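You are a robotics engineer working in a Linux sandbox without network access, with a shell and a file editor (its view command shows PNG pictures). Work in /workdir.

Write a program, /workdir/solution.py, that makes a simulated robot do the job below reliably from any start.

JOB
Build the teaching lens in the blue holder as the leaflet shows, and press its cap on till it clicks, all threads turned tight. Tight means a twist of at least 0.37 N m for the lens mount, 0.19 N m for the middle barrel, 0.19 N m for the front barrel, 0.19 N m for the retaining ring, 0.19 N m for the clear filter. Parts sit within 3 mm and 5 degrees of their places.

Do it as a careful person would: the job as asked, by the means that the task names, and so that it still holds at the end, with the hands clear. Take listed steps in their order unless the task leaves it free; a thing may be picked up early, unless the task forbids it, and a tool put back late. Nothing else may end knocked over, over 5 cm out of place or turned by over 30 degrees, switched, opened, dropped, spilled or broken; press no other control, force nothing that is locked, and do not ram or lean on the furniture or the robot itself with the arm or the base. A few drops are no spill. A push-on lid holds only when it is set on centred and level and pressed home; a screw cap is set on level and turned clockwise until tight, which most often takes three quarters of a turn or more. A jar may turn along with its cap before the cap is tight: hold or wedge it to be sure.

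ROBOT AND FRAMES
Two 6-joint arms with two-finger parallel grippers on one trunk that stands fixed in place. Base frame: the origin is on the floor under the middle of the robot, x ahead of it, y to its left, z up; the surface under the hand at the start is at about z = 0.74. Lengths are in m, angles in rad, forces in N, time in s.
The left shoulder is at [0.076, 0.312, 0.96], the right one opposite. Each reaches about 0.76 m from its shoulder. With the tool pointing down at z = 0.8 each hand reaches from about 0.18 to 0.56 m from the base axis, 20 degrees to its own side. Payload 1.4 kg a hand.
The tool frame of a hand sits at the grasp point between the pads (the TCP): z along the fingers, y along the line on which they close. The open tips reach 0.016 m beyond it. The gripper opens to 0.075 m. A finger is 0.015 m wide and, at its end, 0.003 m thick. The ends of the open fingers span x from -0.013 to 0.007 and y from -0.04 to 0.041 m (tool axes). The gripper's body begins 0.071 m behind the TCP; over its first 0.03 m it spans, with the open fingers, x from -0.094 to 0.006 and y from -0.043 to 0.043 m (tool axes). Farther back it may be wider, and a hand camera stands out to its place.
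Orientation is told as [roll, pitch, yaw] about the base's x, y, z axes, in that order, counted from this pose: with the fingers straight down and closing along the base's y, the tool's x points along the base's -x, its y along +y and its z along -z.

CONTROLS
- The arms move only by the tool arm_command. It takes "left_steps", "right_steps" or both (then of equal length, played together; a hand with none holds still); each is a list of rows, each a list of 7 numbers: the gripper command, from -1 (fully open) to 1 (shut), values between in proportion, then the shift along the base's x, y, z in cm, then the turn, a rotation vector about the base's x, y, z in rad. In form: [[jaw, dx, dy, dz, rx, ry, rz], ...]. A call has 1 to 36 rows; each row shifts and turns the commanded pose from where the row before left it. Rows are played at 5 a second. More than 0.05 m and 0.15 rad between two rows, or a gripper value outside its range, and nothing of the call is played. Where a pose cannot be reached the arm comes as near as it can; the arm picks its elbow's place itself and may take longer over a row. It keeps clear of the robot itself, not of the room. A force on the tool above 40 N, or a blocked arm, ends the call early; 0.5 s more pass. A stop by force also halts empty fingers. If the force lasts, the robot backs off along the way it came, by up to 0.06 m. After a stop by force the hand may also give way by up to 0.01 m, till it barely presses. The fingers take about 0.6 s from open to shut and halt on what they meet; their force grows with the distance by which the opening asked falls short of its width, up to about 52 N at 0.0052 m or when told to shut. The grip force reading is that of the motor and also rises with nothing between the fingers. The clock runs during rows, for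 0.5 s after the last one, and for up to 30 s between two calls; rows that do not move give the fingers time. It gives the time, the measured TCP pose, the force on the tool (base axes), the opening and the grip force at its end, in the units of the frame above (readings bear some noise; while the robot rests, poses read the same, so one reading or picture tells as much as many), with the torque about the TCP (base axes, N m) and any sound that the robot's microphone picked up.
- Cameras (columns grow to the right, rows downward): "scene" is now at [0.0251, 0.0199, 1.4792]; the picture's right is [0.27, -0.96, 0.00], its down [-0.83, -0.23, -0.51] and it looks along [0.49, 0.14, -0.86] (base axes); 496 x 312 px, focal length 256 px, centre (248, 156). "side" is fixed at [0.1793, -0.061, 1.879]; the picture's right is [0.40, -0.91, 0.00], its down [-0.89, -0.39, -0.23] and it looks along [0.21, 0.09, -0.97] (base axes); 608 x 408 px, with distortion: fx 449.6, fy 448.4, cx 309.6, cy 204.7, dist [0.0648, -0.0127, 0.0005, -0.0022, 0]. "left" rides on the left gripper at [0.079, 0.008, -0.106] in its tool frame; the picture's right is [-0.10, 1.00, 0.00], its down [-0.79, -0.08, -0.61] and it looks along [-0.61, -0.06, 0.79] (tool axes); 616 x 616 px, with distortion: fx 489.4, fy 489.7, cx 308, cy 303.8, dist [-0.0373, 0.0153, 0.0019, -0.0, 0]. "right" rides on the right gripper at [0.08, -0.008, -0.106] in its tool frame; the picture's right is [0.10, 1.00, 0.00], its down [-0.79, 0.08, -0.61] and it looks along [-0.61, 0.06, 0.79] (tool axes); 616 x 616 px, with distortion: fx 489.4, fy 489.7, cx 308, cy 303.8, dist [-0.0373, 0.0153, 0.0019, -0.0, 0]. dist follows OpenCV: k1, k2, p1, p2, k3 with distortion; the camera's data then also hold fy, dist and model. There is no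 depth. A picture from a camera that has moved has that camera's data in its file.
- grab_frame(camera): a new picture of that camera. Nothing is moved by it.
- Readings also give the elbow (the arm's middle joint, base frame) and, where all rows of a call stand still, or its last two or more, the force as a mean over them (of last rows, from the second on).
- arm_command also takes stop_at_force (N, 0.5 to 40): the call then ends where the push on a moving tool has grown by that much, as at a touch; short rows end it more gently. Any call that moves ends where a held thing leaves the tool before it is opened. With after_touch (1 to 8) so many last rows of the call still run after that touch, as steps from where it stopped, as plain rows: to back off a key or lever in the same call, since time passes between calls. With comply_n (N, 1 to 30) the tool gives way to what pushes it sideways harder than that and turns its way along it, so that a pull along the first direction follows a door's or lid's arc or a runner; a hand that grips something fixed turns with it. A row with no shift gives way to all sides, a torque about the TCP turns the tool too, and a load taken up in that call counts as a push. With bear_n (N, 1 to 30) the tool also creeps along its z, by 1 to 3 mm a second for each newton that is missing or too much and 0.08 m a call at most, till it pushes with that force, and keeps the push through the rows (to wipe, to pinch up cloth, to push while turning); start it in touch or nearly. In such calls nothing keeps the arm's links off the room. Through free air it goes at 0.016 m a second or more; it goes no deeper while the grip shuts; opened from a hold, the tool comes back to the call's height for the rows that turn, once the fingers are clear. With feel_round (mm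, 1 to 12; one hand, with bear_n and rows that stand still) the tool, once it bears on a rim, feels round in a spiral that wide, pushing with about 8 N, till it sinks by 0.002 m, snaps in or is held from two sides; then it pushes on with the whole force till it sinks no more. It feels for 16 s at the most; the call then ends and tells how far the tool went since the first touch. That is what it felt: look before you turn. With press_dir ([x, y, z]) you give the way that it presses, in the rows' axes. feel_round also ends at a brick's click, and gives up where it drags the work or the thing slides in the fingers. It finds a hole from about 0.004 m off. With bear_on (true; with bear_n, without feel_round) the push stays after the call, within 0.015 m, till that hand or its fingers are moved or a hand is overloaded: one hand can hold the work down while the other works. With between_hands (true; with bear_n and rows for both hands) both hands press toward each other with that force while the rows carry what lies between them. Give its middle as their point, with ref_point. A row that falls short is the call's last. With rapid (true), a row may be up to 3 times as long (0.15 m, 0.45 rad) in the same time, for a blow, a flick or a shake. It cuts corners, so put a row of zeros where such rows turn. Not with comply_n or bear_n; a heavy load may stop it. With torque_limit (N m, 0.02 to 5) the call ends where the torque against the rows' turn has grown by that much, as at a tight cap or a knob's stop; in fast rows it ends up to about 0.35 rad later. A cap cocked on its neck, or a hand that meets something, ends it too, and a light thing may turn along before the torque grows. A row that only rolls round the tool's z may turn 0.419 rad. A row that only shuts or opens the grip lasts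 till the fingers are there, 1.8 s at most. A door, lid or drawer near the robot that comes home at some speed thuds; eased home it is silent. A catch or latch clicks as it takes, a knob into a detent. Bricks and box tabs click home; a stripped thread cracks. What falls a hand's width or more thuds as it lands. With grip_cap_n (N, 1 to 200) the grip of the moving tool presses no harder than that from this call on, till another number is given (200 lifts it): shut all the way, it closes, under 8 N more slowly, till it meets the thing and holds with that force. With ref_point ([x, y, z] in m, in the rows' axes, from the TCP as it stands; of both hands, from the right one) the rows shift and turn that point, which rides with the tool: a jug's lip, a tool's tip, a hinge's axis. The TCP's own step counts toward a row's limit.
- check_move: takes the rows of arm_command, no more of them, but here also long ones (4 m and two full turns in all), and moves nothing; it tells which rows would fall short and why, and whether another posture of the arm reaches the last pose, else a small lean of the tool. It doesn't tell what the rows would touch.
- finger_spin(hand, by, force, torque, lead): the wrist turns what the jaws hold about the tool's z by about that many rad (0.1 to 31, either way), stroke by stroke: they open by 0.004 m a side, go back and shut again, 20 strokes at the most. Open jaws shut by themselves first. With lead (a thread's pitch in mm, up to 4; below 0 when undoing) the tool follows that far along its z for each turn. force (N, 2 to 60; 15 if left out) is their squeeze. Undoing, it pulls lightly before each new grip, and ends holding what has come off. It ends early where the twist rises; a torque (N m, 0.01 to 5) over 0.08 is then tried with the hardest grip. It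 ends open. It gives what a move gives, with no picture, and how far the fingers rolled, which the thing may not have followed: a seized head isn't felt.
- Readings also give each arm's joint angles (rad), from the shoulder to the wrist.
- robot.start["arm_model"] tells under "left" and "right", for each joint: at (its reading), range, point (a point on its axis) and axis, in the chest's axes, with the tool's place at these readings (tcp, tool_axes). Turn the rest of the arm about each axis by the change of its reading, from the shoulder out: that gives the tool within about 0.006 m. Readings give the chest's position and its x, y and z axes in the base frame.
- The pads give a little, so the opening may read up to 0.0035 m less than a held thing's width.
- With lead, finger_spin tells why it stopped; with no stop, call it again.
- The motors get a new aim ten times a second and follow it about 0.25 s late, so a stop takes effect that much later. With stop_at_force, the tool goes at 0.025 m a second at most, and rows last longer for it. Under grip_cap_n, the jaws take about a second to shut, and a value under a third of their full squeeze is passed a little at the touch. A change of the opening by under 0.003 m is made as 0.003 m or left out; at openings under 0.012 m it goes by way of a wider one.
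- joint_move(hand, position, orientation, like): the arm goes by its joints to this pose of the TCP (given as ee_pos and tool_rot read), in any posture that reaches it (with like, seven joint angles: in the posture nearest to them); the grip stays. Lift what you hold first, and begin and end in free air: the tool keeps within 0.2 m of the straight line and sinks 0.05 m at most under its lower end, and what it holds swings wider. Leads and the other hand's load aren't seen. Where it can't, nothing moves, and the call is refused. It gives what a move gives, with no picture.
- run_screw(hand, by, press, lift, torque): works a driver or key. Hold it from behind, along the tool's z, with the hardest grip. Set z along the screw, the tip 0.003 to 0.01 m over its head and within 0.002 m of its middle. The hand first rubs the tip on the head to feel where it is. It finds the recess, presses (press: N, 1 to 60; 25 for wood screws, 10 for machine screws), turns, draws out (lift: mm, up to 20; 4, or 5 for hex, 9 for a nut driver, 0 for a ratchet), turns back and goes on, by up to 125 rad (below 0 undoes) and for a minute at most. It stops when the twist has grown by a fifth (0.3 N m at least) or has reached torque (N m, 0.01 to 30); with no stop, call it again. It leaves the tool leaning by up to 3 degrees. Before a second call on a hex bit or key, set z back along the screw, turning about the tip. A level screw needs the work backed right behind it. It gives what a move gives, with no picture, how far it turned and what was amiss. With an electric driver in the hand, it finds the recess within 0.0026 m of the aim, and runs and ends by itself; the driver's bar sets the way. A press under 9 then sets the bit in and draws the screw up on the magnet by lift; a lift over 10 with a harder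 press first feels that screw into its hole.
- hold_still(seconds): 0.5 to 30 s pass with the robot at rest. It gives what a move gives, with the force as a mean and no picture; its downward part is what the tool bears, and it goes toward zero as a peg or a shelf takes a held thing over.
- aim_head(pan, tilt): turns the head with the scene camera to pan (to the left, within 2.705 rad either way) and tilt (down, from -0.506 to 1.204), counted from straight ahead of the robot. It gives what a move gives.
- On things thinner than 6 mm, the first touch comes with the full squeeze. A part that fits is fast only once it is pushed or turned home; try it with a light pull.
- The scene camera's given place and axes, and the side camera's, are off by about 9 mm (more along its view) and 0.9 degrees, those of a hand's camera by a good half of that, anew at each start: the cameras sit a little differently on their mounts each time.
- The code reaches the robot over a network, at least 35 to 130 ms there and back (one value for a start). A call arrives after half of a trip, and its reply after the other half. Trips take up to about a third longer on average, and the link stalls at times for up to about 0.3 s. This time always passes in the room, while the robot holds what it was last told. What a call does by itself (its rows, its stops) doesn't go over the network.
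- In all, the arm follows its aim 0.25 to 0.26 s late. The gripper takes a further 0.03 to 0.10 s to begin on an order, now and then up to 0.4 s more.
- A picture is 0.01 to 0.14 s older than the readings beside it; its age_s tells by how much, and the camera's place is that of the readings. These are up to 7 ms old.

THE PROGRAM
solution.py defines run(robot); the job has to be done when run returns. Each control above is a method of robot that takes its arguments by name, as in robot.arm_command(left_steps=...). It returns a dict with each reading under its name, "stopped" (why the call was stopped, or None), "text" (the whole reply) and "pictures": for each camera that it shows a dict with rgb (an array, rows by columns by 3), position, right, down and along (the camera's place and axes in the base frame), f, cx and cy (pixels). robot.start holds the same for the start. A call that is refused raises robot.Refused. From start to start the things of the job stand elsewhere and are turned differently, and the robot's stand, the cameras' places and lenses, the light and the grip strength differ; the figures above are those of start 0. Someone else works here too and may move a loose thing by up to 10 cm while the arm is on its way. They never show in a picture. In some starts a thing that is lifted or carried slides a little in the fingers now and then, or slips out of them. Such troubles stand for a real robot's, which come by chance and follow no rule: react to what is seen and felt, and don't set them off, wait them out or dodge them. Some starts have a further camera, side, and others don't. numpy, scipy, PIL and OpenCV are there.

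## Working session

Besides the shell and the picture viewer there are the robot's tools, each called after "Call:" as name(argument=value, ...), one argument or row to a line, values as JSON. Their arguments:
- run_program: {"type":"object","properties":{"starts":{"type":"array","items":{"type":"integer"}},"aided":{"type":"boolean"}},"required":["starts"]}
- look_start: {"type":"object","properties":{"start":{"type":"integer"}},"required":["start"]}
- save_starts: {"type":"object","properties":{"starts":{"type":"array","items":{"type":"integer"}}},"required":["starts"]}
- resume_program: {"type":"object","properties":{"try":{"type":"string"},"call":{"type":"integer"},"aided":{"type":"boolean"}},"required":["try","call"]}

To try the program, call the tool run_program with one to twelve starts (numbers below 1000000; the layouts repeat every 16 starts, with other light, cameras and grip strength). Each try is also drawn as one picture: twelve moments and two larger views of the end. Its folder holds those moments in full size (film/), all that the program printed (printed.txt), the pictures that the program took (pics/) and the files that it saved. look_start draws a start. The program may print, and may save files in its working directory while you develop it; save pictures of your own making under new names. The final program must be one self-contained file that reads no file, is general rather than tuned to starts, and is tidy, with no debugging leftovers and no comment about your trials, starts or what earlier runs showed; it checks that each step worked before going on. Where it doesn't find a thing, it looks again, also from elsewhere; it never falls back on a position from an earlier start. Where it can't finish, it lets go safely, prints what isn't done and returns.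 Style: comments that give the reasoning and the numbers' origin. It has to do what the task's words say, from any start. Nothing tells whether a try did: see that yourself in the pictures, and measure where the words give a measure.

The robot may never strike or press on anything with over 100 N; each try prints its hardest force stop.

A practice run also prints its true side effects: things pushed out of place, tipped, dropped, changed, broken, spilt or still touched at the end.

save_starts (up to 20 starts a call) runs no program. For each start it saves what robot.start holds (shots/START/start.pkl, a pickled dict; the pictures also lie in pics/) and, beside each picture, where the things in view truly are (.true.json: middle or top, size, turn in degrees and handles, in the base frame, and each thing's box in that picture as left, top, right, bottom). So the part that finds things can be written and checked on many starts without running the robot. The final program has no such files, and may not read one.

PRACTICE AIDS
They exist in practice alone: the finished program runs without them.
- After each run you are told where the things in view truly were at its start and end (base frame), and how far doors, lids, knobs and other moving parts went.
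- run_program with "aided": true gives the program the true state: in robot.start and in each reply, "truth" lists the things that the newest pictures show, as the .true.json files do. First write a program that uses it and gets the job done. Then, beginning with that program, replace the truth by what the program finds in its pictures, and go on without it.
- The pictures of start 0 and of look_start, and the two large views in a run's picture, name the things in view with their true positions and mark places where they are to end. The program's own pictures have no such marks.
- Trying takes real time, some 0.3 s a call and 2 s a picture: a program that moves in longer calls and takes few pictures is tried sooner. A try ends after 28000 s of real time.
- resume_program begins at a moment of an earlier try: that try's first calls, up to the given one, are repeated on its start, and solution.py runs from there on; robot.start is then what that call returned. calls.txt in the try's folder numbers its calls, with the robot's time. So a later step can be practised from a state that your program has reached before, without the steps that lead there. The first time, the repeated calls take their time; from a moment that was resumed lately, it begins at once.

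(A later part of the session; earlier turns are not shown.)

```bash
cd /workdir; cat src/c_vision.py
```

```text
# ----------------------------------------------------------------------------------------------
# Finding a known shape in a picture
# ----------------------------------------------------------------------------------------------

class View:
    """One picture with its lens. Points are in the camera's frame (right, down, along)."""

    def __init__(self, picture):
        self.rgb = picture["rgb"]
        self.rows, self.columns = self.rgb.shape[:2]
        self.f = np.array([picture["f"], picture.get("fy", picture["f"])], float)
        self.centre = np.array([picture["cx"], picture["cy"]], float)
        self.dist = np.array(picture.get("dist", np.zeros(5)), float)
        u, _, v = np.linalg.svd(np.column_stack([picture["right"], picture["down"], picture["along"]]))
        self.given = np.array(picture["position"], float), u @ v
        self.smooth = cv2.GaussianBlur(self.rgb.astype(np.float32), (0, 0), 0.6)
        self.blocked = np.zeros((self.rows, self.columns), np.uint8)
        # Edge direction as a doubled-angle vector of length 0..1, so that faint and strong edges of
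        # either polarity count alike. The square root evens out the grain; 0.07 is its slope.
        root = cv2.GaussianBlur(np.sqrt(self.smooth + 4), (0, 0), 0.8)
        gx, gy = cv2.Sobel(root, cv2.CV_32F, 1, 0) / 8, cv2.Sobel(root, cv2.CV_32F, 0, 1) / 8
        xx, xy, yy = (gx * gx).mean(2), (gx * gy).mean(2), (gy * gy).mean(2)
        self.directions = np.dstack([xx - yy, 2 * xy]) / (xx + yy + 0.07 ** 2)[..., None]

    def project(self, X):
        x, y = X[..., 0] / X[..., 2], X[..., 1] / X[..., 2]
        k1, k2, p1, p2, k3 = self.dist
        r = np.minimum(x * x + y * y, 2.0)
        gain = 1 + r * (k1 + r * (k2 + r * k3))
        return np.stack([x * gain + 2 * p1 * x * y + p2 * (r + 2 * x * x),
                         y * gain + 2 * p2 * x * y + p1 * (r + 2 * y * y)], -1) * self.f + self.centre

    def rays(self, pixels):
        K = np.array([[self.f[0], 0, self.centre[0]], [0, self.f[1], self.centre[1]], [0, 0, 1]])
        flat = cv2.undistortPoints(np.array(pixels, float).reshape(-1, 1, 2), K, self.dist).reshape(-1, 2)
        return np.column_stack([flat, np.ones(len(flat))])

    def trace(self, X, tangents):
        """Pixels and unit normals of edge points, and which of them the picture shows."""
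        pixels = self.project(X)
        t = self.project(X + 1e-4 * tangents) - pixels
        normals = np.column_stack([t[:, 1], -t[:, 0]]) / (np.linalg.norm(t, axis=1)[:, None] + 1e-12)
        return pixels, normals, self.shows(pixels) & (X[:, 2] > 0.02)

    def shows(self, pixels):
        ok = np.all((pixels > 4) & (pixels < [self.columns - 5, self.rows - 5]), axis=1)
        column, row = pixels[ok].round().astype(int).T
        ok[ok] = self.blocked[row, column] == 0
        return ok

    def block(self, X, grow):
        """Marks the convex hull of these points, and grow pixels around it, as hidden."""
        X = X[X[:, 2] > 0.01]
        if len(X) > 2:
            hull = cv2.convexHull(self.project(X).clip(-5000, 5000).round().astype(np.int32))
            cv2.fillConvexPoly(self.blocked, hull, 1)
            cv2.polylines(self.blocked, [hull], True, 1, 2 * grow + 1)

    def best_shift(self, pixels, normals, reach):
        """The shift, within reach pixels, at which the edge directions agree best, and its score."""
        field = cv2.copyMakeBorder(self.directions, reach, reach, reach, reach, cv2.BORDER_CONSTANT)
        size = 2 * reach + 1
        score = np.zeros((size, size), np.float32)
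        for (column, row), (nx, ny) in zip(pixels.round().astype(int), normals):
            window = field[row:row + size, column:column + size]
            score += (nx * nx - ny * ny) * window[..., 0] + 2 * nx * ny * window[..., 1]
        row, column = np.unravel_index(score.argmax(), score.shape)
        return score[row, column] / len(pixels), np.array([column - reach, row - reach], float)

    def nearest_edges(self, pixels, normals, reach):
        """For each point, the way along its normal to the nearest edge and that edge's clarity 0..1."""
        steps = np.arange(-reach - 1, reach + 1.01, 0.5)
        line = pixels[:, None] + normals[:, None] * steps[None, :, None]
        along = np.column_stack([-normals[:, 1], normals[:, 0]])[:, None]
        profile = sum(cv2.remap(self.smooth, (line + along * k).astype(np.float32), None, cv2.INTER_CUBIC,
                                borderMode=cv2.BORDER_REPLICATE) for k in (-1.2, 0, 1.2)) / 3
        slope = np.sqrt(((profile[:, 2:] - profile[:, :-2]) ** 2).mean(2))
        contrast = slope[:, 1:-1] ** 2 / (4 * (profile[:, 2:-2].mean(2).clip(0) + 4))
        peak = (slope[:, 1:-1] >= slope[:, :-2]) & (slope[:, 1:-1] > slope[:, 2:])
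        clarity = peak * contrast / (contrast + 0.15 ** 2)
        steps = steps[2:-2]
        j = (clarity * np.exp(-0.5 * (steps / (0.6 * reach)) ** 2)).argmax(1)
        i = np.arange(len(j))
        a, b, c = slope[i, j], slope[i, j + 1], slope[i, j + 2]
        return steps[j] + 0.5 * np.clip(0.5 * (a - c) / np.minimum(a - 2 * b + c, -1e-6), -0.5, 0.5), clarity[i, j]

    def pixels_per_metre(self, X, normals):
        """How far an edge moves along its normal as its point X moves."""
        g = normals * self.f / X[:, 2:]
        return np.column_stack([g, -(g * X[:, :2]).sum(1) / X[:, 2]])


def hidden_by(rings, X, eye):
    """Which points X a shape's rings hide from the eye (all in the shape's frame). The rings are
    shrunk by half a millimetre, or they would hide their own chamfered edges."""
    d = eye - X
    dz = np.where(abs(d[:, 2]) < 1e-9, 1e-9, d[:, 2])
    a, b, c = (d[:, :2] ** 2).sum(1) + 1e-12, (d[:, :2] * X[:, :2]).sum(1), (X[:, :2] ** 2).sum(1)
    hidden = np.zeros(len(X), bool)
    for inner, outer, z0, z1 in (rings + [0.5, -0.5, 0.5, -0.5]) * MM:
        ta, tb = (z0 - X[:, 2]) / dz, (z1 - X[:, 2]) / dz
        t0, t1 = np.maximum(np.minimum(ta, tb), 0), np.minimum(np.maximum(ta, tb), 1)
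        near, first, last = ((a * t + 2 * b) * t + c for t in (np.clip(-b / a, t0, t1), t0, t1))
        hidden |= (t1 > t0) & (near < outer ** 2) & (np.maximum(first, last) > max(inner, 0) ** 2)
    return hidden


def edge_points(shape, view, foot, axis, gap=3.0):
    """Points about gap pixels apart on the edges that face the camera, with pixels and normals, the
    edges' numbers, and the share of such points that is in the picture and not blocked."""
    F = shape.warp @ frame_of(axis)
    eye = -np.linalg.solve(F, foot)
    density = view.f[0] / norm(foot + axis * shape.height / 2) / gap
    azimuth, distance = math.atan2(eye[1], eye[0]), math.hypot(eye[0], eye[1])
    rows = []
    for number, edge in enumerate(shape.edges):
        r, z = edge[0] * MM, edge[1] * MM
        if len(edge) == 2:
            n = max(12, int(2 * math.pi * r * density))
            t = azimuth + (np.arange(n) + 0.5) * 2 * math.pi / n
            rows.append(np.column_stack([r * np.cos(t), r * np.sin(t), np.full(n, z),
                                         -np.sin(t), np.cos(t), np.zeros(n), np.full(n, number)]))
        elif distance > 1.3 * r:
            length = edge[2] * MM - z
            n = max(1, int(length * density * distance / norm(eye)))
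            for t in azimuth + np.array([-1, 1]) * math.acos(r / distance):
                rows.append([[r * math.cos(t), r * math.sin(t), z + length * (k + 0.5) / n, 0, 0, 1, number]
                             for k in range(n)])
    rows = np.vstack(rows)
    rows = rows[~hidden_by(shape.rings, rows[:, :3], eye)]
    X = rows[:, :3] @ F.T + foot
    pixels, normals, ok = view.trace(X, rows[:, 3:6] @ F.T)
    return X[ok], pixels[ok], normals[ok], rows[ok, 6].astype(int), ok.mean() if len(ok) else 0.0


class Fit:
    """A shape's pose in the camera's frame. information: the inverse covariance of the foot's place
    and of the axis's lean (about the x and y of frame_of). score: 0..1, how much of the edge was
    found. share: how much of it is in view. evidence: grows with the length of edge found beyond the
    0.35 that a wrong shape gets by chance, so a plain shape does not win over a richer one."""

    def __init__(self, foot, axis, information, matches, share):
        self.foot, self.axis, self.information, self.share = foot, axis, information, share
        self.score, self.evidence = float(matches.mean()), float((matches - 0.35).sum())


def refine(shape, view, foot, axis, lean=0.03):
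    """Draws a pose that is a few pixels off onto the edges (robust Gauss-Newton)."""
    first_foot, first_axis = foot, axis
    prior = np.array([1 / 0.01 ** 2] * 3 + [1 / lean ** 2] * 2)
    for reach in (5, 4, 3, 3, 2, 2, 2):
        X, pixels, normals, _, share = edge_points(shape, view, foot, axis)
        if len(X) < 15:
            return None
        way, clarity = view.nearest_edges(pixels, normals, reach)
        g, F = view.pixels_per_metre(X, normals), frame_of(axis)[:, :2]
        J = np.column_stack([g, np.cross(X - foot, g) @ F])
        back, step = np.r_[first_foot - foot, F.T @ np.cross(axis, first_axis)], np.zeros(5)
        for _ in range(4):
            weight = 0.5 * clarity / (1 + ((way - J @ step) / (0.3 * reach)) ** 2) ** 2
            information = (J.T * weight) @ J
            step = np.linalg.solve(information + np.diag(prior), J.T @ (weight * way) + prior * back)
        foot, axis = foot + step[:3], rot(F @ step[3:]) @ axis
    return Fit(foot, axis, information, clarity * np.exp(-0.5 * ((way - J @ step) / 0.7) ** 2), share)


def find(shape, view, foot, axis, reach, depth, lean=0.03):
    """Looks for a shape within reach pixels and a share depth of its distance from a guessed pose."""
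    guesses, middle = [], foot + axis * shape.height / 2
    # One step in distance moves the outline by about a pixel and a half.
    count = int(min(4, depth * shape.radius * view.f[0] / norm(middle) / 1.5 + 0.5))
    for scale in 1 + depth * np.arange(-count, count + 1) / max(count, 1):
        X, pixels, normals, _, _ = edge_points(shape, view, middle * scale - middle + foot, axis, 5)
        if len(X) >= 10:
            score, shift = view.best_shift(pixels, normals, reach)
            ray = view.rays(view.project(middle) + shift)[0]
            swing = rot(between(middle / norm(middle), ray / norm(ray)))
            guesses.append((score, swing @ (middle * scale - middle + foot), swing @ axis))
    guesses.sort(key=lambda guess: -guess[0])
    fits = [refine(shape, view, foot, axis, lean) for _, foot, axis in guesses[:3]]
    return max(filter(None, fits), key=lambda fit: fit.score, default=None)


def hull_points(shape, foot, axis):
    t = np.linspace(0, 2 * math.pi, 24, endpoint=False)
    circles = [np.column_stack([r * np.cos(t), r * np.sin(t), np.full(24, z)])
               for _, r, z0, z1 in shape.rings * MM for z in (z0, z1)]
    return np.vstack(circles) @ frame_of(axis).T + foot


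def tone(shape, view, foot, axis):
    """The colour just inside a shape's outline against that of the table just outside, which
    cancels light and colour cast: log ratios of green, of red to green, of green to blue, and of
    green in the middle of the top. The table is the brighter half of what lies around."""
    corners = cv2.convexHull(view.project(hull_points(shape, foot, axis)).astype(np.float32))[:, 0]
    outline = np.vstack([corners + (np.roll(corners, 1, 0) - corners) * t for t in (0, 0.33, 0.67)])
    centre, top = corners.mean(0), view.project(foot + axis * shape.height)
    middle = top + np.vstack([(outline - centre) * scale for scale in (0.15, 0.3)])
    samples = []
    for pixels in (centre + (outline - centre) * 0.93, centre + (outline - centre) * 1.25, middle):
        columns, rows = pixels[view.shows(pixels)].round().astype(int).T
        if len(rows) < 5:
            return np.full(4, 9.0)
        samples.append(view.smooth[rows, columns] + 8)
    wall, around, middle = samples
    table = np.median(around[around[:, 1] >= np.median(around[:, 1])], 0)
    red, green, blue = np.log(np.median(wall, 0) / table)
    return np.array([green, red - green, green - blue, math.log(np.median(middle[:, 1]) / table[1])])


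def has_colour(part, view, foot, axis, fallen=False):
    """Metal and glass mirror their surroundings, so brightness counts for less than hue. From straight
    above, a bare rim mirrors the lamp and outshines the table."""
    colour = np.minimum(tone(part.shape, view, foot, axis), [-0.2, 9, 9, 9])
    return norm(np.nan_to_num(colour - part.colour) * [1, 1.8, 2.2, 0 if fallen else 0.6]) < 0.85


def in_work_area(place):
    return WORK_X[0] < place[0] < WORK_X[1] and WORK_Y[0] < place[1] < WORK_Y[1]


def middle_height(shape, axis):
    """How high above the table the middle of a shape lies that rests with this axis."""
    radii, heights = shape.rings[:, 1:2] * MM, shape.rings[:, 2:] * MM - shape.height / 2
    return float(np.max(radii * norm(axis[:2]) - heights * axis[2]))


def resting(shape, place, axis):
    """The foot of a shape that rests on the table with its middle over this place."""
    return np.r_[place[:2], TABLE + middle_height(shape, axis)] - axis * shape.height / 2


def resting_axes(shape, yaw=0.0):
    """The ways a shape can rest: upright, upside down, and on its side in steps of 15 degrees. A flange
    makes it slope, by the angle that brings its middle lowest."""
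    slopes = [rot([0, slope, 0]) @ heading(0) for slope in np.arange(0, 0.27, 0.02)]
    side = min(slopes, key=lambda axis: middle_height(shape, axis))
    return [UP, -UP] + [turn(yaw + k * math.pi / 12) @ side for k in range(24)]


def leeway(axis):
    """By how much the true axis may differ from one of the resting axes."""
    return 0.03 if abs(axis[2]) > 0.7 else 0.15


def on_table(view, camera, pixel, shape, axis):
    """The foot (camera frame) of a resting shape whose middle shows at the pixel; None if that lies
    outside the work area or too far off to tell parts apart."""
    eye, axes = camera
    ray = axes @ view.rays(pixel)[0]
    if ray[2] > -0.1:
        return None
    foot = ray * (TABLE + middle_height(shape, axis) - eye[2]) / ray[2] - axis * shape.height / 2
    return foot @ axes if norm(foot) < 0.45 and in_work_area(eye + foot) else None


def identify(parts, view, camera, pixel, fallen):
    """Which of these parts stands (or has fallen) within about 3 cm of a pixel: (part, fit) or None."""
    found = []
    for part in parts:
        shape, guesses = part.whole if fallen else part.shape, []
        for attitude in resting_axes(shape)[1:] if fallen else [UP]:
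            foot, axis = on_table(view, camera, pixel, shape, attitude), attitude @ camera[1]
            if foot is None:
                continue
            X, pixels, normals, _, _ = edge_points(shape, view, foot, axis, 6)
            if len(X) < 10:
                continue
            score, shift = view.best_shift(pixels, normals, int(0.036 * view.f[0] / norm(foot)))
            foot = on_table(view, camera, pixel + shift, shape, attitude)
            if score > 0.25 and foot is not None:
                guesses.append(((score - 0.15) * len(X), foot, axis, leeway(attitude)))
        for _, foot, axis, lean in sorted(guesses, key=lambda guess: -guess[0])[:3]:
            if has_colour(part, view, foot, axis, fallen):
                fit = find(shape, view, foot, axis, 6, 0.0, lean)
                if fit is not None and fit.score > 0.42 and has_colour(part, view, fit.foot, fit.axis, fallen):
                    found.append((part, fit))
    return max(found, key=lambda pair: pair[1].evidence, default=None)


def sightings(parts, view, camera, fallen=False):
    """Tries these parts wherever the unblocked part of a picture is rich in edges. Yields (part, fit)
    for each that shows nearly whole, or half of which fits beyond doubt."""
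    parts, tried = list(parts), np.zeros_like(view.blocked)
    edges = np.linalg.norm(view.directions, axis=2)
    while parts:
        busy = cv2.GaussianBlur(cv2.resize(edges * (view.blocked == 0), None, fx=0.25, fy=0.25,
                                           interpolation=cv2.INTER_AREA), (0, 0), 3) * (tried[::4, ::4] == 0)
        _, peak, _, (column, row) = cv2.minMaxLoc(busy)
        if peak < 0.22:
            return
        pixel = np.array([4 * column + 2, 4 * row + 2])
        found = identify(parts, view, camera, pixel, fallen)
        if found is None:
            cv2.circle(tried, tuple(pixel.tolist()), 30, 1, -1)
            continue
        part, fit = found
        view.block(hull_points(part.shape, fit.foot, fit.axis), 4)
        if fit.share > (0.5 if fit.score > 0.7 else 0.85):
            if not fallen:
                parts.remove(part)
            yield found


# The hand cameras' nominal mounts in the tool frame, and a finger's outline (mm; y from its pad) as
# those cameras show it.
MOUNT = {side: (np.array([0.0796, 0.0078 * s, -0.1063]), Rotation.from_matrix(
    np.array([[-0.0976 * s, 0.9952, 0], [-0.7868, -0.077 * s, -0.6124], [-0.6095, -0.06 * s, 0.7906]]).T
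).as_matrix()) for side, s in SIDES.items()}
FINGER = np.array([[7.55, 19.97, -47.0], [6.73, 6.86, -13.48], [6.03, 2.42, 14.89],
                   [4.76, 0, 15.16], [-7.93, 0, 14.57], [-34.57, 0, -24.0]]) * MM
FINGER_EDGES = [(0, 1, 14), (1, 2, 8), (2, 3, 2), (3, 4, 5), (4, 5, 22)]  # corners, points on the edge
FINGER_HULLS = [np.array(hull) * MM for hull in (
    [(6, 2.5, 15), (5, 0, 15.2), (-8, 0, 14.6), (-8, 2.5, 14.6), (6.7, 7, -13.5), (6.7, 0, -13.5), (-27.5, 0, -13.5)],
    [(6.7, 7, -13.5), (6.7, 0, -13.5), (-27.5, 0, -13.5), (8, 26, -60), (8, 0, -60), (-60, 0, -60)])]
WIDE_OPEN = 0.075
MOUNT_SPREAD = np.array([0.005] * 3 + [0.006] * 3)  # m, rad: "a good half" of 9 mm and 0.9 degrees


def mount_with(side, error):
    place, axes = MOUNT[side]
    return place + error[:3], rot(error[3:]) @ axes


def measure_mount(side, views):
    """The camera's true place on its gripper, from the outline of the open fingers. Returns the
    mount's error and its covariance."""
    points, tangents = [], []
    for mirror in ([1, 1, 1], [1, -1, 1]):
        for a, b, n in FINGER_EDGES:
            t = np.linspace(0.1, 0.9, n)[:, None]
            points.append((FINGER[a] * (1 - t) + FINGER[b] * t + [0, WIDE_OPEN / 2, 0]) * mirror)
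            tangents.append(np.tile((FINGER[b] - FINGER[a]) / norm(FINGER[b] - FINGER[a]) * mirror, (n, 1)))
    points, tangents = np.vstack(points), np.vstack(tangents)

    def outline(view, error):
        place, axes = mount_with(side, error)
        X = (points - place) @ axes
        pixels, normals, ok = view.trace(X, tangents @ axes)
        g = view.pixels_per_metre(X, normals) @ axes.T
        return pixels[ok], normals[ok], -np.column_stack([g, np.cross(points - place, g)])[ok]

    axes, guesses = MOUNT[side][1], []
    for view in views:
        view.blocked[:] = 0
        for depth in np.arange(-0.02, 0.021, 0.005):
            error = np.r_[axes[:, 2] * depth, 0, 0, 0]
            score, shift = view.best_shift(*outline(view, error)[:2], 60)
            error[:3] -= axes[:, :2] @ (shift / view.f) * 0.135  # the fingers' distance
            guesses.append((score, error))
    error = max(guesses, key=lambda guess: guess[0])[1]
    for reach in (8, 6, 4, 3, 2, 2, 2):
        found = []
        for view in views:
            pixels, normals, J = outline(view, error)
            found.append((J, *view.nearest_edges(pixels, normals, reach)))
        J, way, clarity = (np.concatenate(column) for column in zip(*found))
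        step = np.zeros(6)
        for _ in range(4):
            weight = clarity / (1 + ((way - J @ step) / (0.4 * reach)) ** 2) ** 2 / len(views)
            information = (J.T * weight) @ J
            step = np.linalg.solve(information + np.diag(MOUNT_SPREAD ** -2),
                                   J.T @ (weight * way) - error / MOUNT_SPREAD ** 2)
        error = error + step
    # Neighbouring edge points share their errors, so only a fifth of the information is counted.
    return error, np.linalg.inv(0.2 * information + np.diag(MOUNT_SPREAD ** -2))


def block_gripper(view, mount, opening):
    place, axes = mount
    for mirror in ([1, 1, 1], [1, -1, 1]):
        for hull in FINGER_HULLS:
            view.block(((hull + [0, opening / 2, 0]) * mirror - place) @ axes, 5)
    rail = np.array([[x, y, z] for y in (-0.08, 0.08) for x, z in ((0.008, -0.054), (0.008, -0.13))])
    view.block((rail - place) @ axes, 5)
```

```bash
cd /workdir; cat src/d_rig.py src/e_hand.py src/f_plan.py
```

```text
# ----------------------------------------------------------------------------------------------
# Calibration: where the hands and the things truly are
# ----------------------------------------------------------------------------------------------

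class Rig:
    """The motors' readings are degrees off, so one Kalman filter learns both arms' errors together
    with the places of the things on the table, from every picture of a hand camera. Per arm: joint
    zeros, camera mount, shift and turn of the arm's foot, sag of the four loaded joints, and a small
    slack (play, whatever else is left) that holds only near the posture of the last picture."""

    ZEROS, MOUNT, FOOT, SAG, SLACK = (np.arange(a, b) for a, b in ((0, 6), (6, 12), (12, 18), (18, 22), (22, 28)))
    SLACK_SPREAD = np.array([0.0006, 0.0009, 0.0006, 0.002, 0.002, 0.002])
    SPREAD = np.r_[[0.045] * 6, MOUNT_SPREAD, 0.015, 0.008, 0.008, [0.012] * 3,
                   0.0015, 0.0015, 0.005, 0.005, SLACK_SPREAD]
    USUAL_SAG = 0.0014, 0, 0.007, 0.006  # rad per N m

    def __init__(self):
        self.x, self.C = np.zeros(56 + 2 * len(THINGS)), np.eye(56 + 2 * len(THINGS))
        self.first = {"left": 0, "right": 28}
        self.last_posture = {side: np.zeros(6) for side in SIDES}
        for side in SIDES:
            self.forget(side)

    def forget(self, side):
        self.reset(self.first[side] + np.arange(28), 0.0, np.diag(self.SPREAD ** 2))
        self.x[self.first[side] + self.SAG] = self.USUAL_SAG

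    def slots(self, thing):
        return 56 + 2 * THINGS.index(thing) + np.arange(2)

    def place(self, thing):
        return np.r_[self.x[self.slots(thing)], TABLE]

    def reset(self, slots, mean, covariance):
        self.x[slots] = mean
        self.C[slots, :] = self.C[:, slots] = 0
        self.C[np.ix_(slots, slots)] = covariance

    def put(self, thing, place, spread):
        self.reset(self.slots(thing), place[:2], np.eye(2) * spread ** 2)

    def mount(self, side):
        return mount_with(side, self.x[self.first[side] + self.MOUNT])

    def slack_share(self, side, q):
        return math.exp(-norm(q - self.last_posture[side]) / 0.6)

    def chain(self, side, q):
        """The arm's chain at the motor angles q, its loads, and the tool's true pose."""
        x = self.x[self.first[side]:]
        loads = Chain(side, q).loads()[1:5]
        chain = Chain(side, q + x[self.ZEROS] + np.r_[0, x[self.SAG] * loads, 0])
        foot, slack = x[self.FOOT], x[self.SLACK] * self.slack_share(side, q)
        lean, origin = rot(foot[3:]), shoulder(side)
        return chain, loads, origin + lean @ (chain.p - origin) + foot[:3] + slack[:3], rot(slack[3:]) @ lean @ chain.R

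    def tool(self, side, q):
        return self.chain(side, q)[2:]

    def motors_for(self, side, p, R):
        """The motor angles that bring the tool truly to p, R; None where it can't get there."""
        x, origin = self.x[self.first[side]:], shoulder(side)
        foot, q, sag, slack = x[self.FOOT], None, np.zeros(6), np.zeros(6)
        lean = rot(foot[3:])
        for _ in range(2):
            if q is not None:
                slack = x[self.SLACK] * self.slack_share(side, q)
            q = inverse(side, origin + lean.T @ (p - slack[:3] - foot[:3] - origin), lean.T @ rot(-slack[3:]) @ R)
            if q is None:
                return None
            q = q - x[self.ZEROS]
            sag[1:5] = x[self.SAG] * Chain(side, q - sag).loads()[1:5]
            q = q - sag
        return q

    def new_posture(self, side, q):
        """Before a picture: the slack is forgotten as far as the arm has moved. Any move at all may
        take up the gears' play anew."""
        keep = self.slack_share(side, q) * (0.8 if norm(q - self.last_posture[side]) > 0.001 else 1)
        slots = self.first[side] + self.SLACK
        self.x[slots] *= keep
        self.C[slots, :] *= keep
        self.C[:, slots] *= keep
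        self.C[slots, slots] += (1 - keep ** 2) * self.SLACK_SPREAD ** 2
        self.last_posture[side] = q

    def camera(self, side, q):
        """The camera's true pose, and how it (shift, turn) depends on the filter's state."""
        chain, loads, p, R = self.chain(side, q)
        place, axes = self.mount(side)
        eye, first = p + R @ place, self.first[side]
        joints = chain.jacobian(chain.p + chain.R @ place)
        J = np.zeros((6, len(self.x)))
        J[:, first + self.ZEROS] = joints
        J[:, first + self.SAG] = joints[:, 1:5] * loads
        J[:, first + self.MOUNT] = np.kron(np.eye(2), R)
        for slots, pivot in ((self.FOOT, shoulder(side)), (self.SLACK, p)):
            J[:, first + slots] = np.block([[np.eye(3), -skew(eye - pivot)], [np.zeros((3, 3)), np.eye(3)]])
        return eye, R @ axes, J

    def expect(self, side, q, thing):
        """Foot and axis of an upright thing in the camera's frame, and their dependence on the state."""
        eye, axes, J = self.camera(side, q)
        ray = self.place(thing) - eye
        G = np.vstack([axes.T @ (skew(ray) @ J[3:] - J[:3]), -frame_of(axes[2])[:, :2].T @ axes.T @ J[3:]])
        G[:3, self.slots(thing)] = axes.T[:, :2]
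        return axes.T @ ray, axes[2], G

    def learn(self, side, q, thing, fit, height):
        """Takes in a fit whose edges lie about this high above the foot, unless it contradicts what
        is known (chi-square over 30 with five degrees of freedom)."""
        F, middle = frame_of(fit.axis)[:, :2], fit.foot + fit.axis * height
        # Besides the grain, the shapes are good to about 0.15 mm, 0.3 % in size and 0.25 degrees.
        floor = np.diag([0.00015 ** 2] * 3 + [0.0045 ** 2] * 2)
        floor[:3, :3] += np.outer(middle, middle) * 0.003 ** 2
        lever = np.eye(5)
        lever[:3, 3:] = skew(fit.axis * height) @ F
        noise = np.linalg.inv(0.3 * fit.information + np.diag([1e2] * 3 + [1] * 2)) + lever @ floor @ lever.T
        before = self.x.copy()
        for _ in range(2):
            foot, axis, G = self.expect(side, q, thing)
            miss = np.r_[fit.foot - foot, F.T @ np.cross(axis, fit.axis)] + G @ (self.x - before)
            spread = np.linalg.inv(G @ self.C @ G.T + noise)
            gain = self.C @ G.T @ spread
            self.x = before + gain @ miss
        if miss @ spread @ miss > 30:
            self.x = before
            return False
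        self.C = self.C - gain @ G @ self.C
        self.C = (self.C + self.C.T) / 2
        return True


# ----------------------------------------------------------------------------------------------
# Moving a hand
# ----------------------------------------------------------------------------------------------

STIFFNESS = np.array([85.0, 85, 85, 10, 10, 10])  # N m per rad by which a joint trails its command


class Trouble(Exception):
    """A step did not go as it should."""


class DeadEnd(Exception):
    """Trying again would not help."""


class Hand:
    """One arm, moved in true coordinates. Rows count from the last commanded pose, so that pose is
    kept track of (in the motors' terms); bias is what is added to make up for the joints' friction."""

    def __init__(self, job, side):
        self.job, self.rig, self.side = job, job.rig, side
        self.command = self.reading()
        self.bias = np.zeros(6)
        self.jaw = -1.0
        self.load = None  # the part in the fingers
        self.grasp = None  # its foot and axis in the tool's frame

    def read(self, name):
        return np.array(self.job.last[f"{self.side}_{name}"])

    def reading(self):
        return self.read("ee_pos"), Rotation.from_euler("xyz", self.read("tool_rot")).as_matrix() @ DOWN

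    def joints(self):
        """The pose reading is less noisy than the joint readings, so the angles are taken from it."""
        q = inverse(self.side, *self.reading())
        return self.read("joint angles")[[0, 1, 3, 4, 5, 6]] if q is None else q

    def pose(self):
        return self.rig.tool(self.side, self.joints())

    def reaches(self, p, R, elbow=0.5):
        return in_range(self.rig.motors_for(self.side, p, R), elbow)

    def send(self, rows, **options):
        """Returns why these rows were not played to their end, or None."""
        steps = {f"{self.side}_steps": [[float(v) for v in row] for row in rows]}
        return why_stopped(self.job.call("arm_command", **steps, **options))

    def play(self, poses, push=0.0, **options):
        """Plays these true poses, one a row, pressing down with push newtons: each joint is asked
        on by as much as it yields to that force. Returns why the arm stopped early, or None."""
        steps, (p0, R0) = [], self.command
        q0 = inverse(self.side, p0, R0)
        for p, R in poses:
            q = self.rig.motors_for(self.side, p, R)
            if q is None:
                raise Trouble(f"the {self.side} hand can't reach {p.round(3)}")
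            chain = Chain(self.side, q)
            chain = Chain(self.side, q - chain.jacobian(chain.p)[2] * push / STIFFNESS)
            R = rot(self.bias[3:]) @ chain.R
            p = with_bent_elbow(self.side, chain.p + self.bias[:3], R)
            # Joints that go faster than 0.15 rad a row leave the arm swaying when the call ends.
            steps += line(p0, R0, p, R, 0.048, 0.145, 1 if q0 is None else np.abs(q - q0).max() / 0.15)
            p0, R0, q0 = p, R, q
        while steps:
            batch, steps = [self.command] + steps[:36], steps[36:]
            rows = [[self.jaw, *(100 * (b[0] - a[0])), *rotvec(b[1] @ a[1].T)] for a, b in zip(batch, batch[1:])]
            why = self.send(rows, **options)
            if why:
                return why
            self.command = batch[-1]
        return None

    def move(self, poses, push=0.0):
        why = self.play(poses, push)
        if why:
            raise Trouble(why)

    def go(self, p, R, step=0.012):
        self.move(line(*self.pose(), p, R, step, 0.12) + [(p, R)])

    def settle(self, p, R, point=np.zeros(3), within=0.0004, tries=3):
        """Goes to a pose nearby and corrects the command till this point of the tool rests in place."""
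        if norm(self.pose()[0] - p) > 0.003:
            self.move([(p, R)] * 2)
        for _ in range(tries):
            now, axes = self.pose()
            miss, lean = p + R @ point - now - axes @ point, rotvec(R @ axes.T)
            if norm(miss[:2]) < within and abs(miss[2]) < 2 * within + 0.0004 and norm(lean) < 20 * within:
                return
            self.bias += 0.8 * np.r_[miss - np.cross(lean, R @ point), lean]
            self.move([(p, R)] * 2)

    def set_jaws(self, opening):
        """On rubber the fingers overshoot and come back, which stops the call as if the part were lost."""
        self.jaw = jaw_command(opening)
        if self.send([[self.jaw, 0, 0, 0, 0, 0, 0]]):
            self.job.call("hold_still", seconds=0.5)
            self.job.resync()

    def grip(self, part, foot, firm=False, axis=UP, radius=None):
        """Shuts the fingers across a part's axis. To carry it they shut by only 1.8 mm more than its
        width, which gives about 15 N (rubber needs 3 mm and goes oval with more)."""
        width = 2 * (radius or part.wall)
        self.set_jaws(0 if firm else width - (0.003 if part.soft else 0.0018))
        p, R = self.pose()
        self.load, self.grasp = part, (R.T @ (foot - p), R.T @ axis)
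        if abs(self.read("opening") - width) > 0.005:
            raise Trouble(f"the fingers did not shut on the {part.name} as they should")

    def take(self, part, foot, yaw, tilt):
        """Grips a part that stands between the open fingers. An arm that its friction holds may creep
        on while they shut, and fingers that end too low would meet the lens, so the height is checked."""
        p, R = grip_pose(part, foot, yaw, tilt)
        for tries_left in (2, 1, 0):
            self.settle(p, R, within=0.0007)
            self.grip(part, foot)
            if abs(self.pose()[0][2] - p[2]) < 0.002 or not tries_left:
                return
            self.let_go()

    def tip_height(self):
        """How high above the held part's foot the fingers end."""
        return float(((FINGER[2:5] - self.grasp[0]) @ self.grasp[1]).min())

    def let_go(self):
        """Takes the push off, so that the hand does not spring, and opens the fingers."""
        self.bias = np.zeros(6)
        self.play([self.pose()] * 2)
        self.set_jaws(jaw_gap(self.load.wall))
        self.load = None

    def held(self):
        """Foot and axis of the part in the fingers."""
        p, R = self.pose()
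        return p + R @ self.grasp[0], R @ self.grasp[1]

    def pose_to_hold(self, foot, yaw):
        """The tool pose that has the held part upright with its foot at this place."""
        R = aim(0, 0.4)
        R = rot(between(R @ self.grasp[1], UP)) @ R
        R = turn(yaw - yaw_of(R)) @ R
        return foot - R @ self.grasp[0], R


def why_stopped(reply):
    return reply.get("stopped") or next((key for key in reply if "out of reach" in key), None)


def with_bent_elbow(side, p, R):
    """Draws a command toward the shoulder till the elbow is at 0.55 rad, which takes 6 mm at the most.
    An arm that is asked to stretch further can give way at the elbow and sink by centimetres."""
    for shift in np.arange(0, 0.03, 0.0005):
        nearer = p - shift * heading(bearing(side, p))
        q = inverse(side, nearer, R)
        if q is not None and q[2] > 0.55:
            break
    return nearer


def jaw_command(opening):
    return 1 - 2 * opening / WIDE_OPEN


def jaw_gap(radius):
    """The opening with which to come at a part: 6.5 mm to spare on either side."""
    return min(WIDE_OPEN, 2 * radius + 0.013)


def line(p0, R0, p1, R1, step, angle, count=1):
    """Poses on the straight way from one pose to another, without the first."""
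    w = rotvec(R1 @ R0.T)
    n = max(1, math.ceil(max(norm(p1 - p0) / step, norm(w) / angle, count)))
    return [(p0 + (p1 - p0) * k / n, rot(w * k / n) @ R0) for k in range(1, n + 1)]


# ----------------------------------------------------------------------------------------------
# Keeping clear of things
# ----------------------------------------------------------------------------------------------

FLOOR = TABLE + 0.044  # the top of the tallest part: hands travel above it, whatever stands there
STAND_FRONT, STAND_TOP = 0.175, 0.86  # the robot's own stand
PAD = np.array([-0.001, 0, 0.008])  # the middle of the fingers' ends: a held part's axis goes through it
# Cross-sections of a finger in mm: z, x from, x to, thickness.
FINGER_SECTIONS = [(15, -8, 6, 3), (8, -13, 6, 4), (0, -18, 6.5, 5), (-7, -23, 6.5, 6), (-14, -28, 7, 7.5),
                   (-24, -35, 7, 11.5), (-35, -43, 7, 15.5), (-47, -60, 8, 20), (-60, -94, 8, 26), (-71, -94, 8, 26)]
FINGER_POINTS = np.array([(x, y, z) for z, x0, x1, thick in FINGER_SECTIONS for y in (0, thick)
                          for x in np.linspace(x0, x1, 2 + int((x1 - x0) / 14))]) * MM
# Balls (x, y, z, radius; mm) that cover the rails, the gripper's body, the camera and its stalk.
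BODY_BALLS = np.array([(x, y, -78, 10) for x in (-88, -58, -28, 0) for y in (-36, -12, 12, 36)]
                      + [(-44, 0, z, 33) for z in (-100, -130, -160, -190)]
                      + [(x, 0, -106, 9) for x in (0, 15, 30, 45, 60)]
                      + [(x, y, z, r) for x, z, r in ((80, -108, 12), (91, -121, 14)) for y in (-12, 12)]) * MM


def tip_depth(tilt):
    """How far the fingers' lowest corner lies below PAD."""
    corners = FINGER[2:5] - PAD
    return float(np.max(corners[:, 0] * math.sin(tilt) + corners[:, 2] * math.cos(tilt)))


def grip_pose(part, foot, yaw, tilt):
    """The tool pose for gripping an upright part. A hand that leans far grips higher up, to keep its
    camera off the table."""
    R = aim(yaw, tilt)
    tip = max(part.tip, min(part.shape.height - 0.008, 0.1 * (tilt - 0.8)))
    return foot + UP * (tip + tip_depth(tilt)) - R @ PAD, R


def hand_balls(side, p, R, opening, load=None):
    """Balls (x, y, z, radius) that cover the hand, the forearm and what is held (points in the
    tool's frame)."""
    finger = FINGER_POINTS + [0, opening / 2, 0]
    points = np.vstack([finger, finger * [1, -1, 1]] + ([] if load is None else [load]))
    balls = np.vstack([np.column_stack([points, np.zeros(len(points))]), BODY_BALLS])
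    balls[:, :3] = balls[:, :3] @ R.T + p
    q = inverse(side, p, R)
    if q is None:
        return balls
    chain = Chain(side, q)
    elbow, wrist, last = chain.points[2:5]
    motor = last + 0.06 * SIDES[side] * chain.axes[4]
    arm = [motor] + [wrist + (elbow - wrist) * k / 6 for k in range(7)]
    return np.vstack([balls, np.column_stack([arm, np.full(len(arm), 0.045)])])


def corner_distance(out, over):
    return np.where((out > 0) & (over > 0), np.hypot(out, over), np.maximum(out, over))


def gap_to_posts(balls, posts):
    """The least distance to upright cylinders (x, y, radius, top); negative inside."""
    if not len(posts):
        return 1.0
    posts = np.array(posts)
    out = np.hypot(balls[:, :1] - posts[:, 0], balls[:, 1:2] - posts[:, 1]) - posts[:, 2]
    over = balls[:, 2:3] - posts[:, 3]
    return float((corner_distance(out, over) - balls[:, 3:]).min())


def gap_to_stand(balls):
    return float((corner_distance(balls[:, 0] - STAND_FRONT, balls[:, 2] - STAND_TOP) - balls[:, 3]).min())


def lowest(balls):
    return float((balls[:, 2] - balls[:, 3]).min())
```

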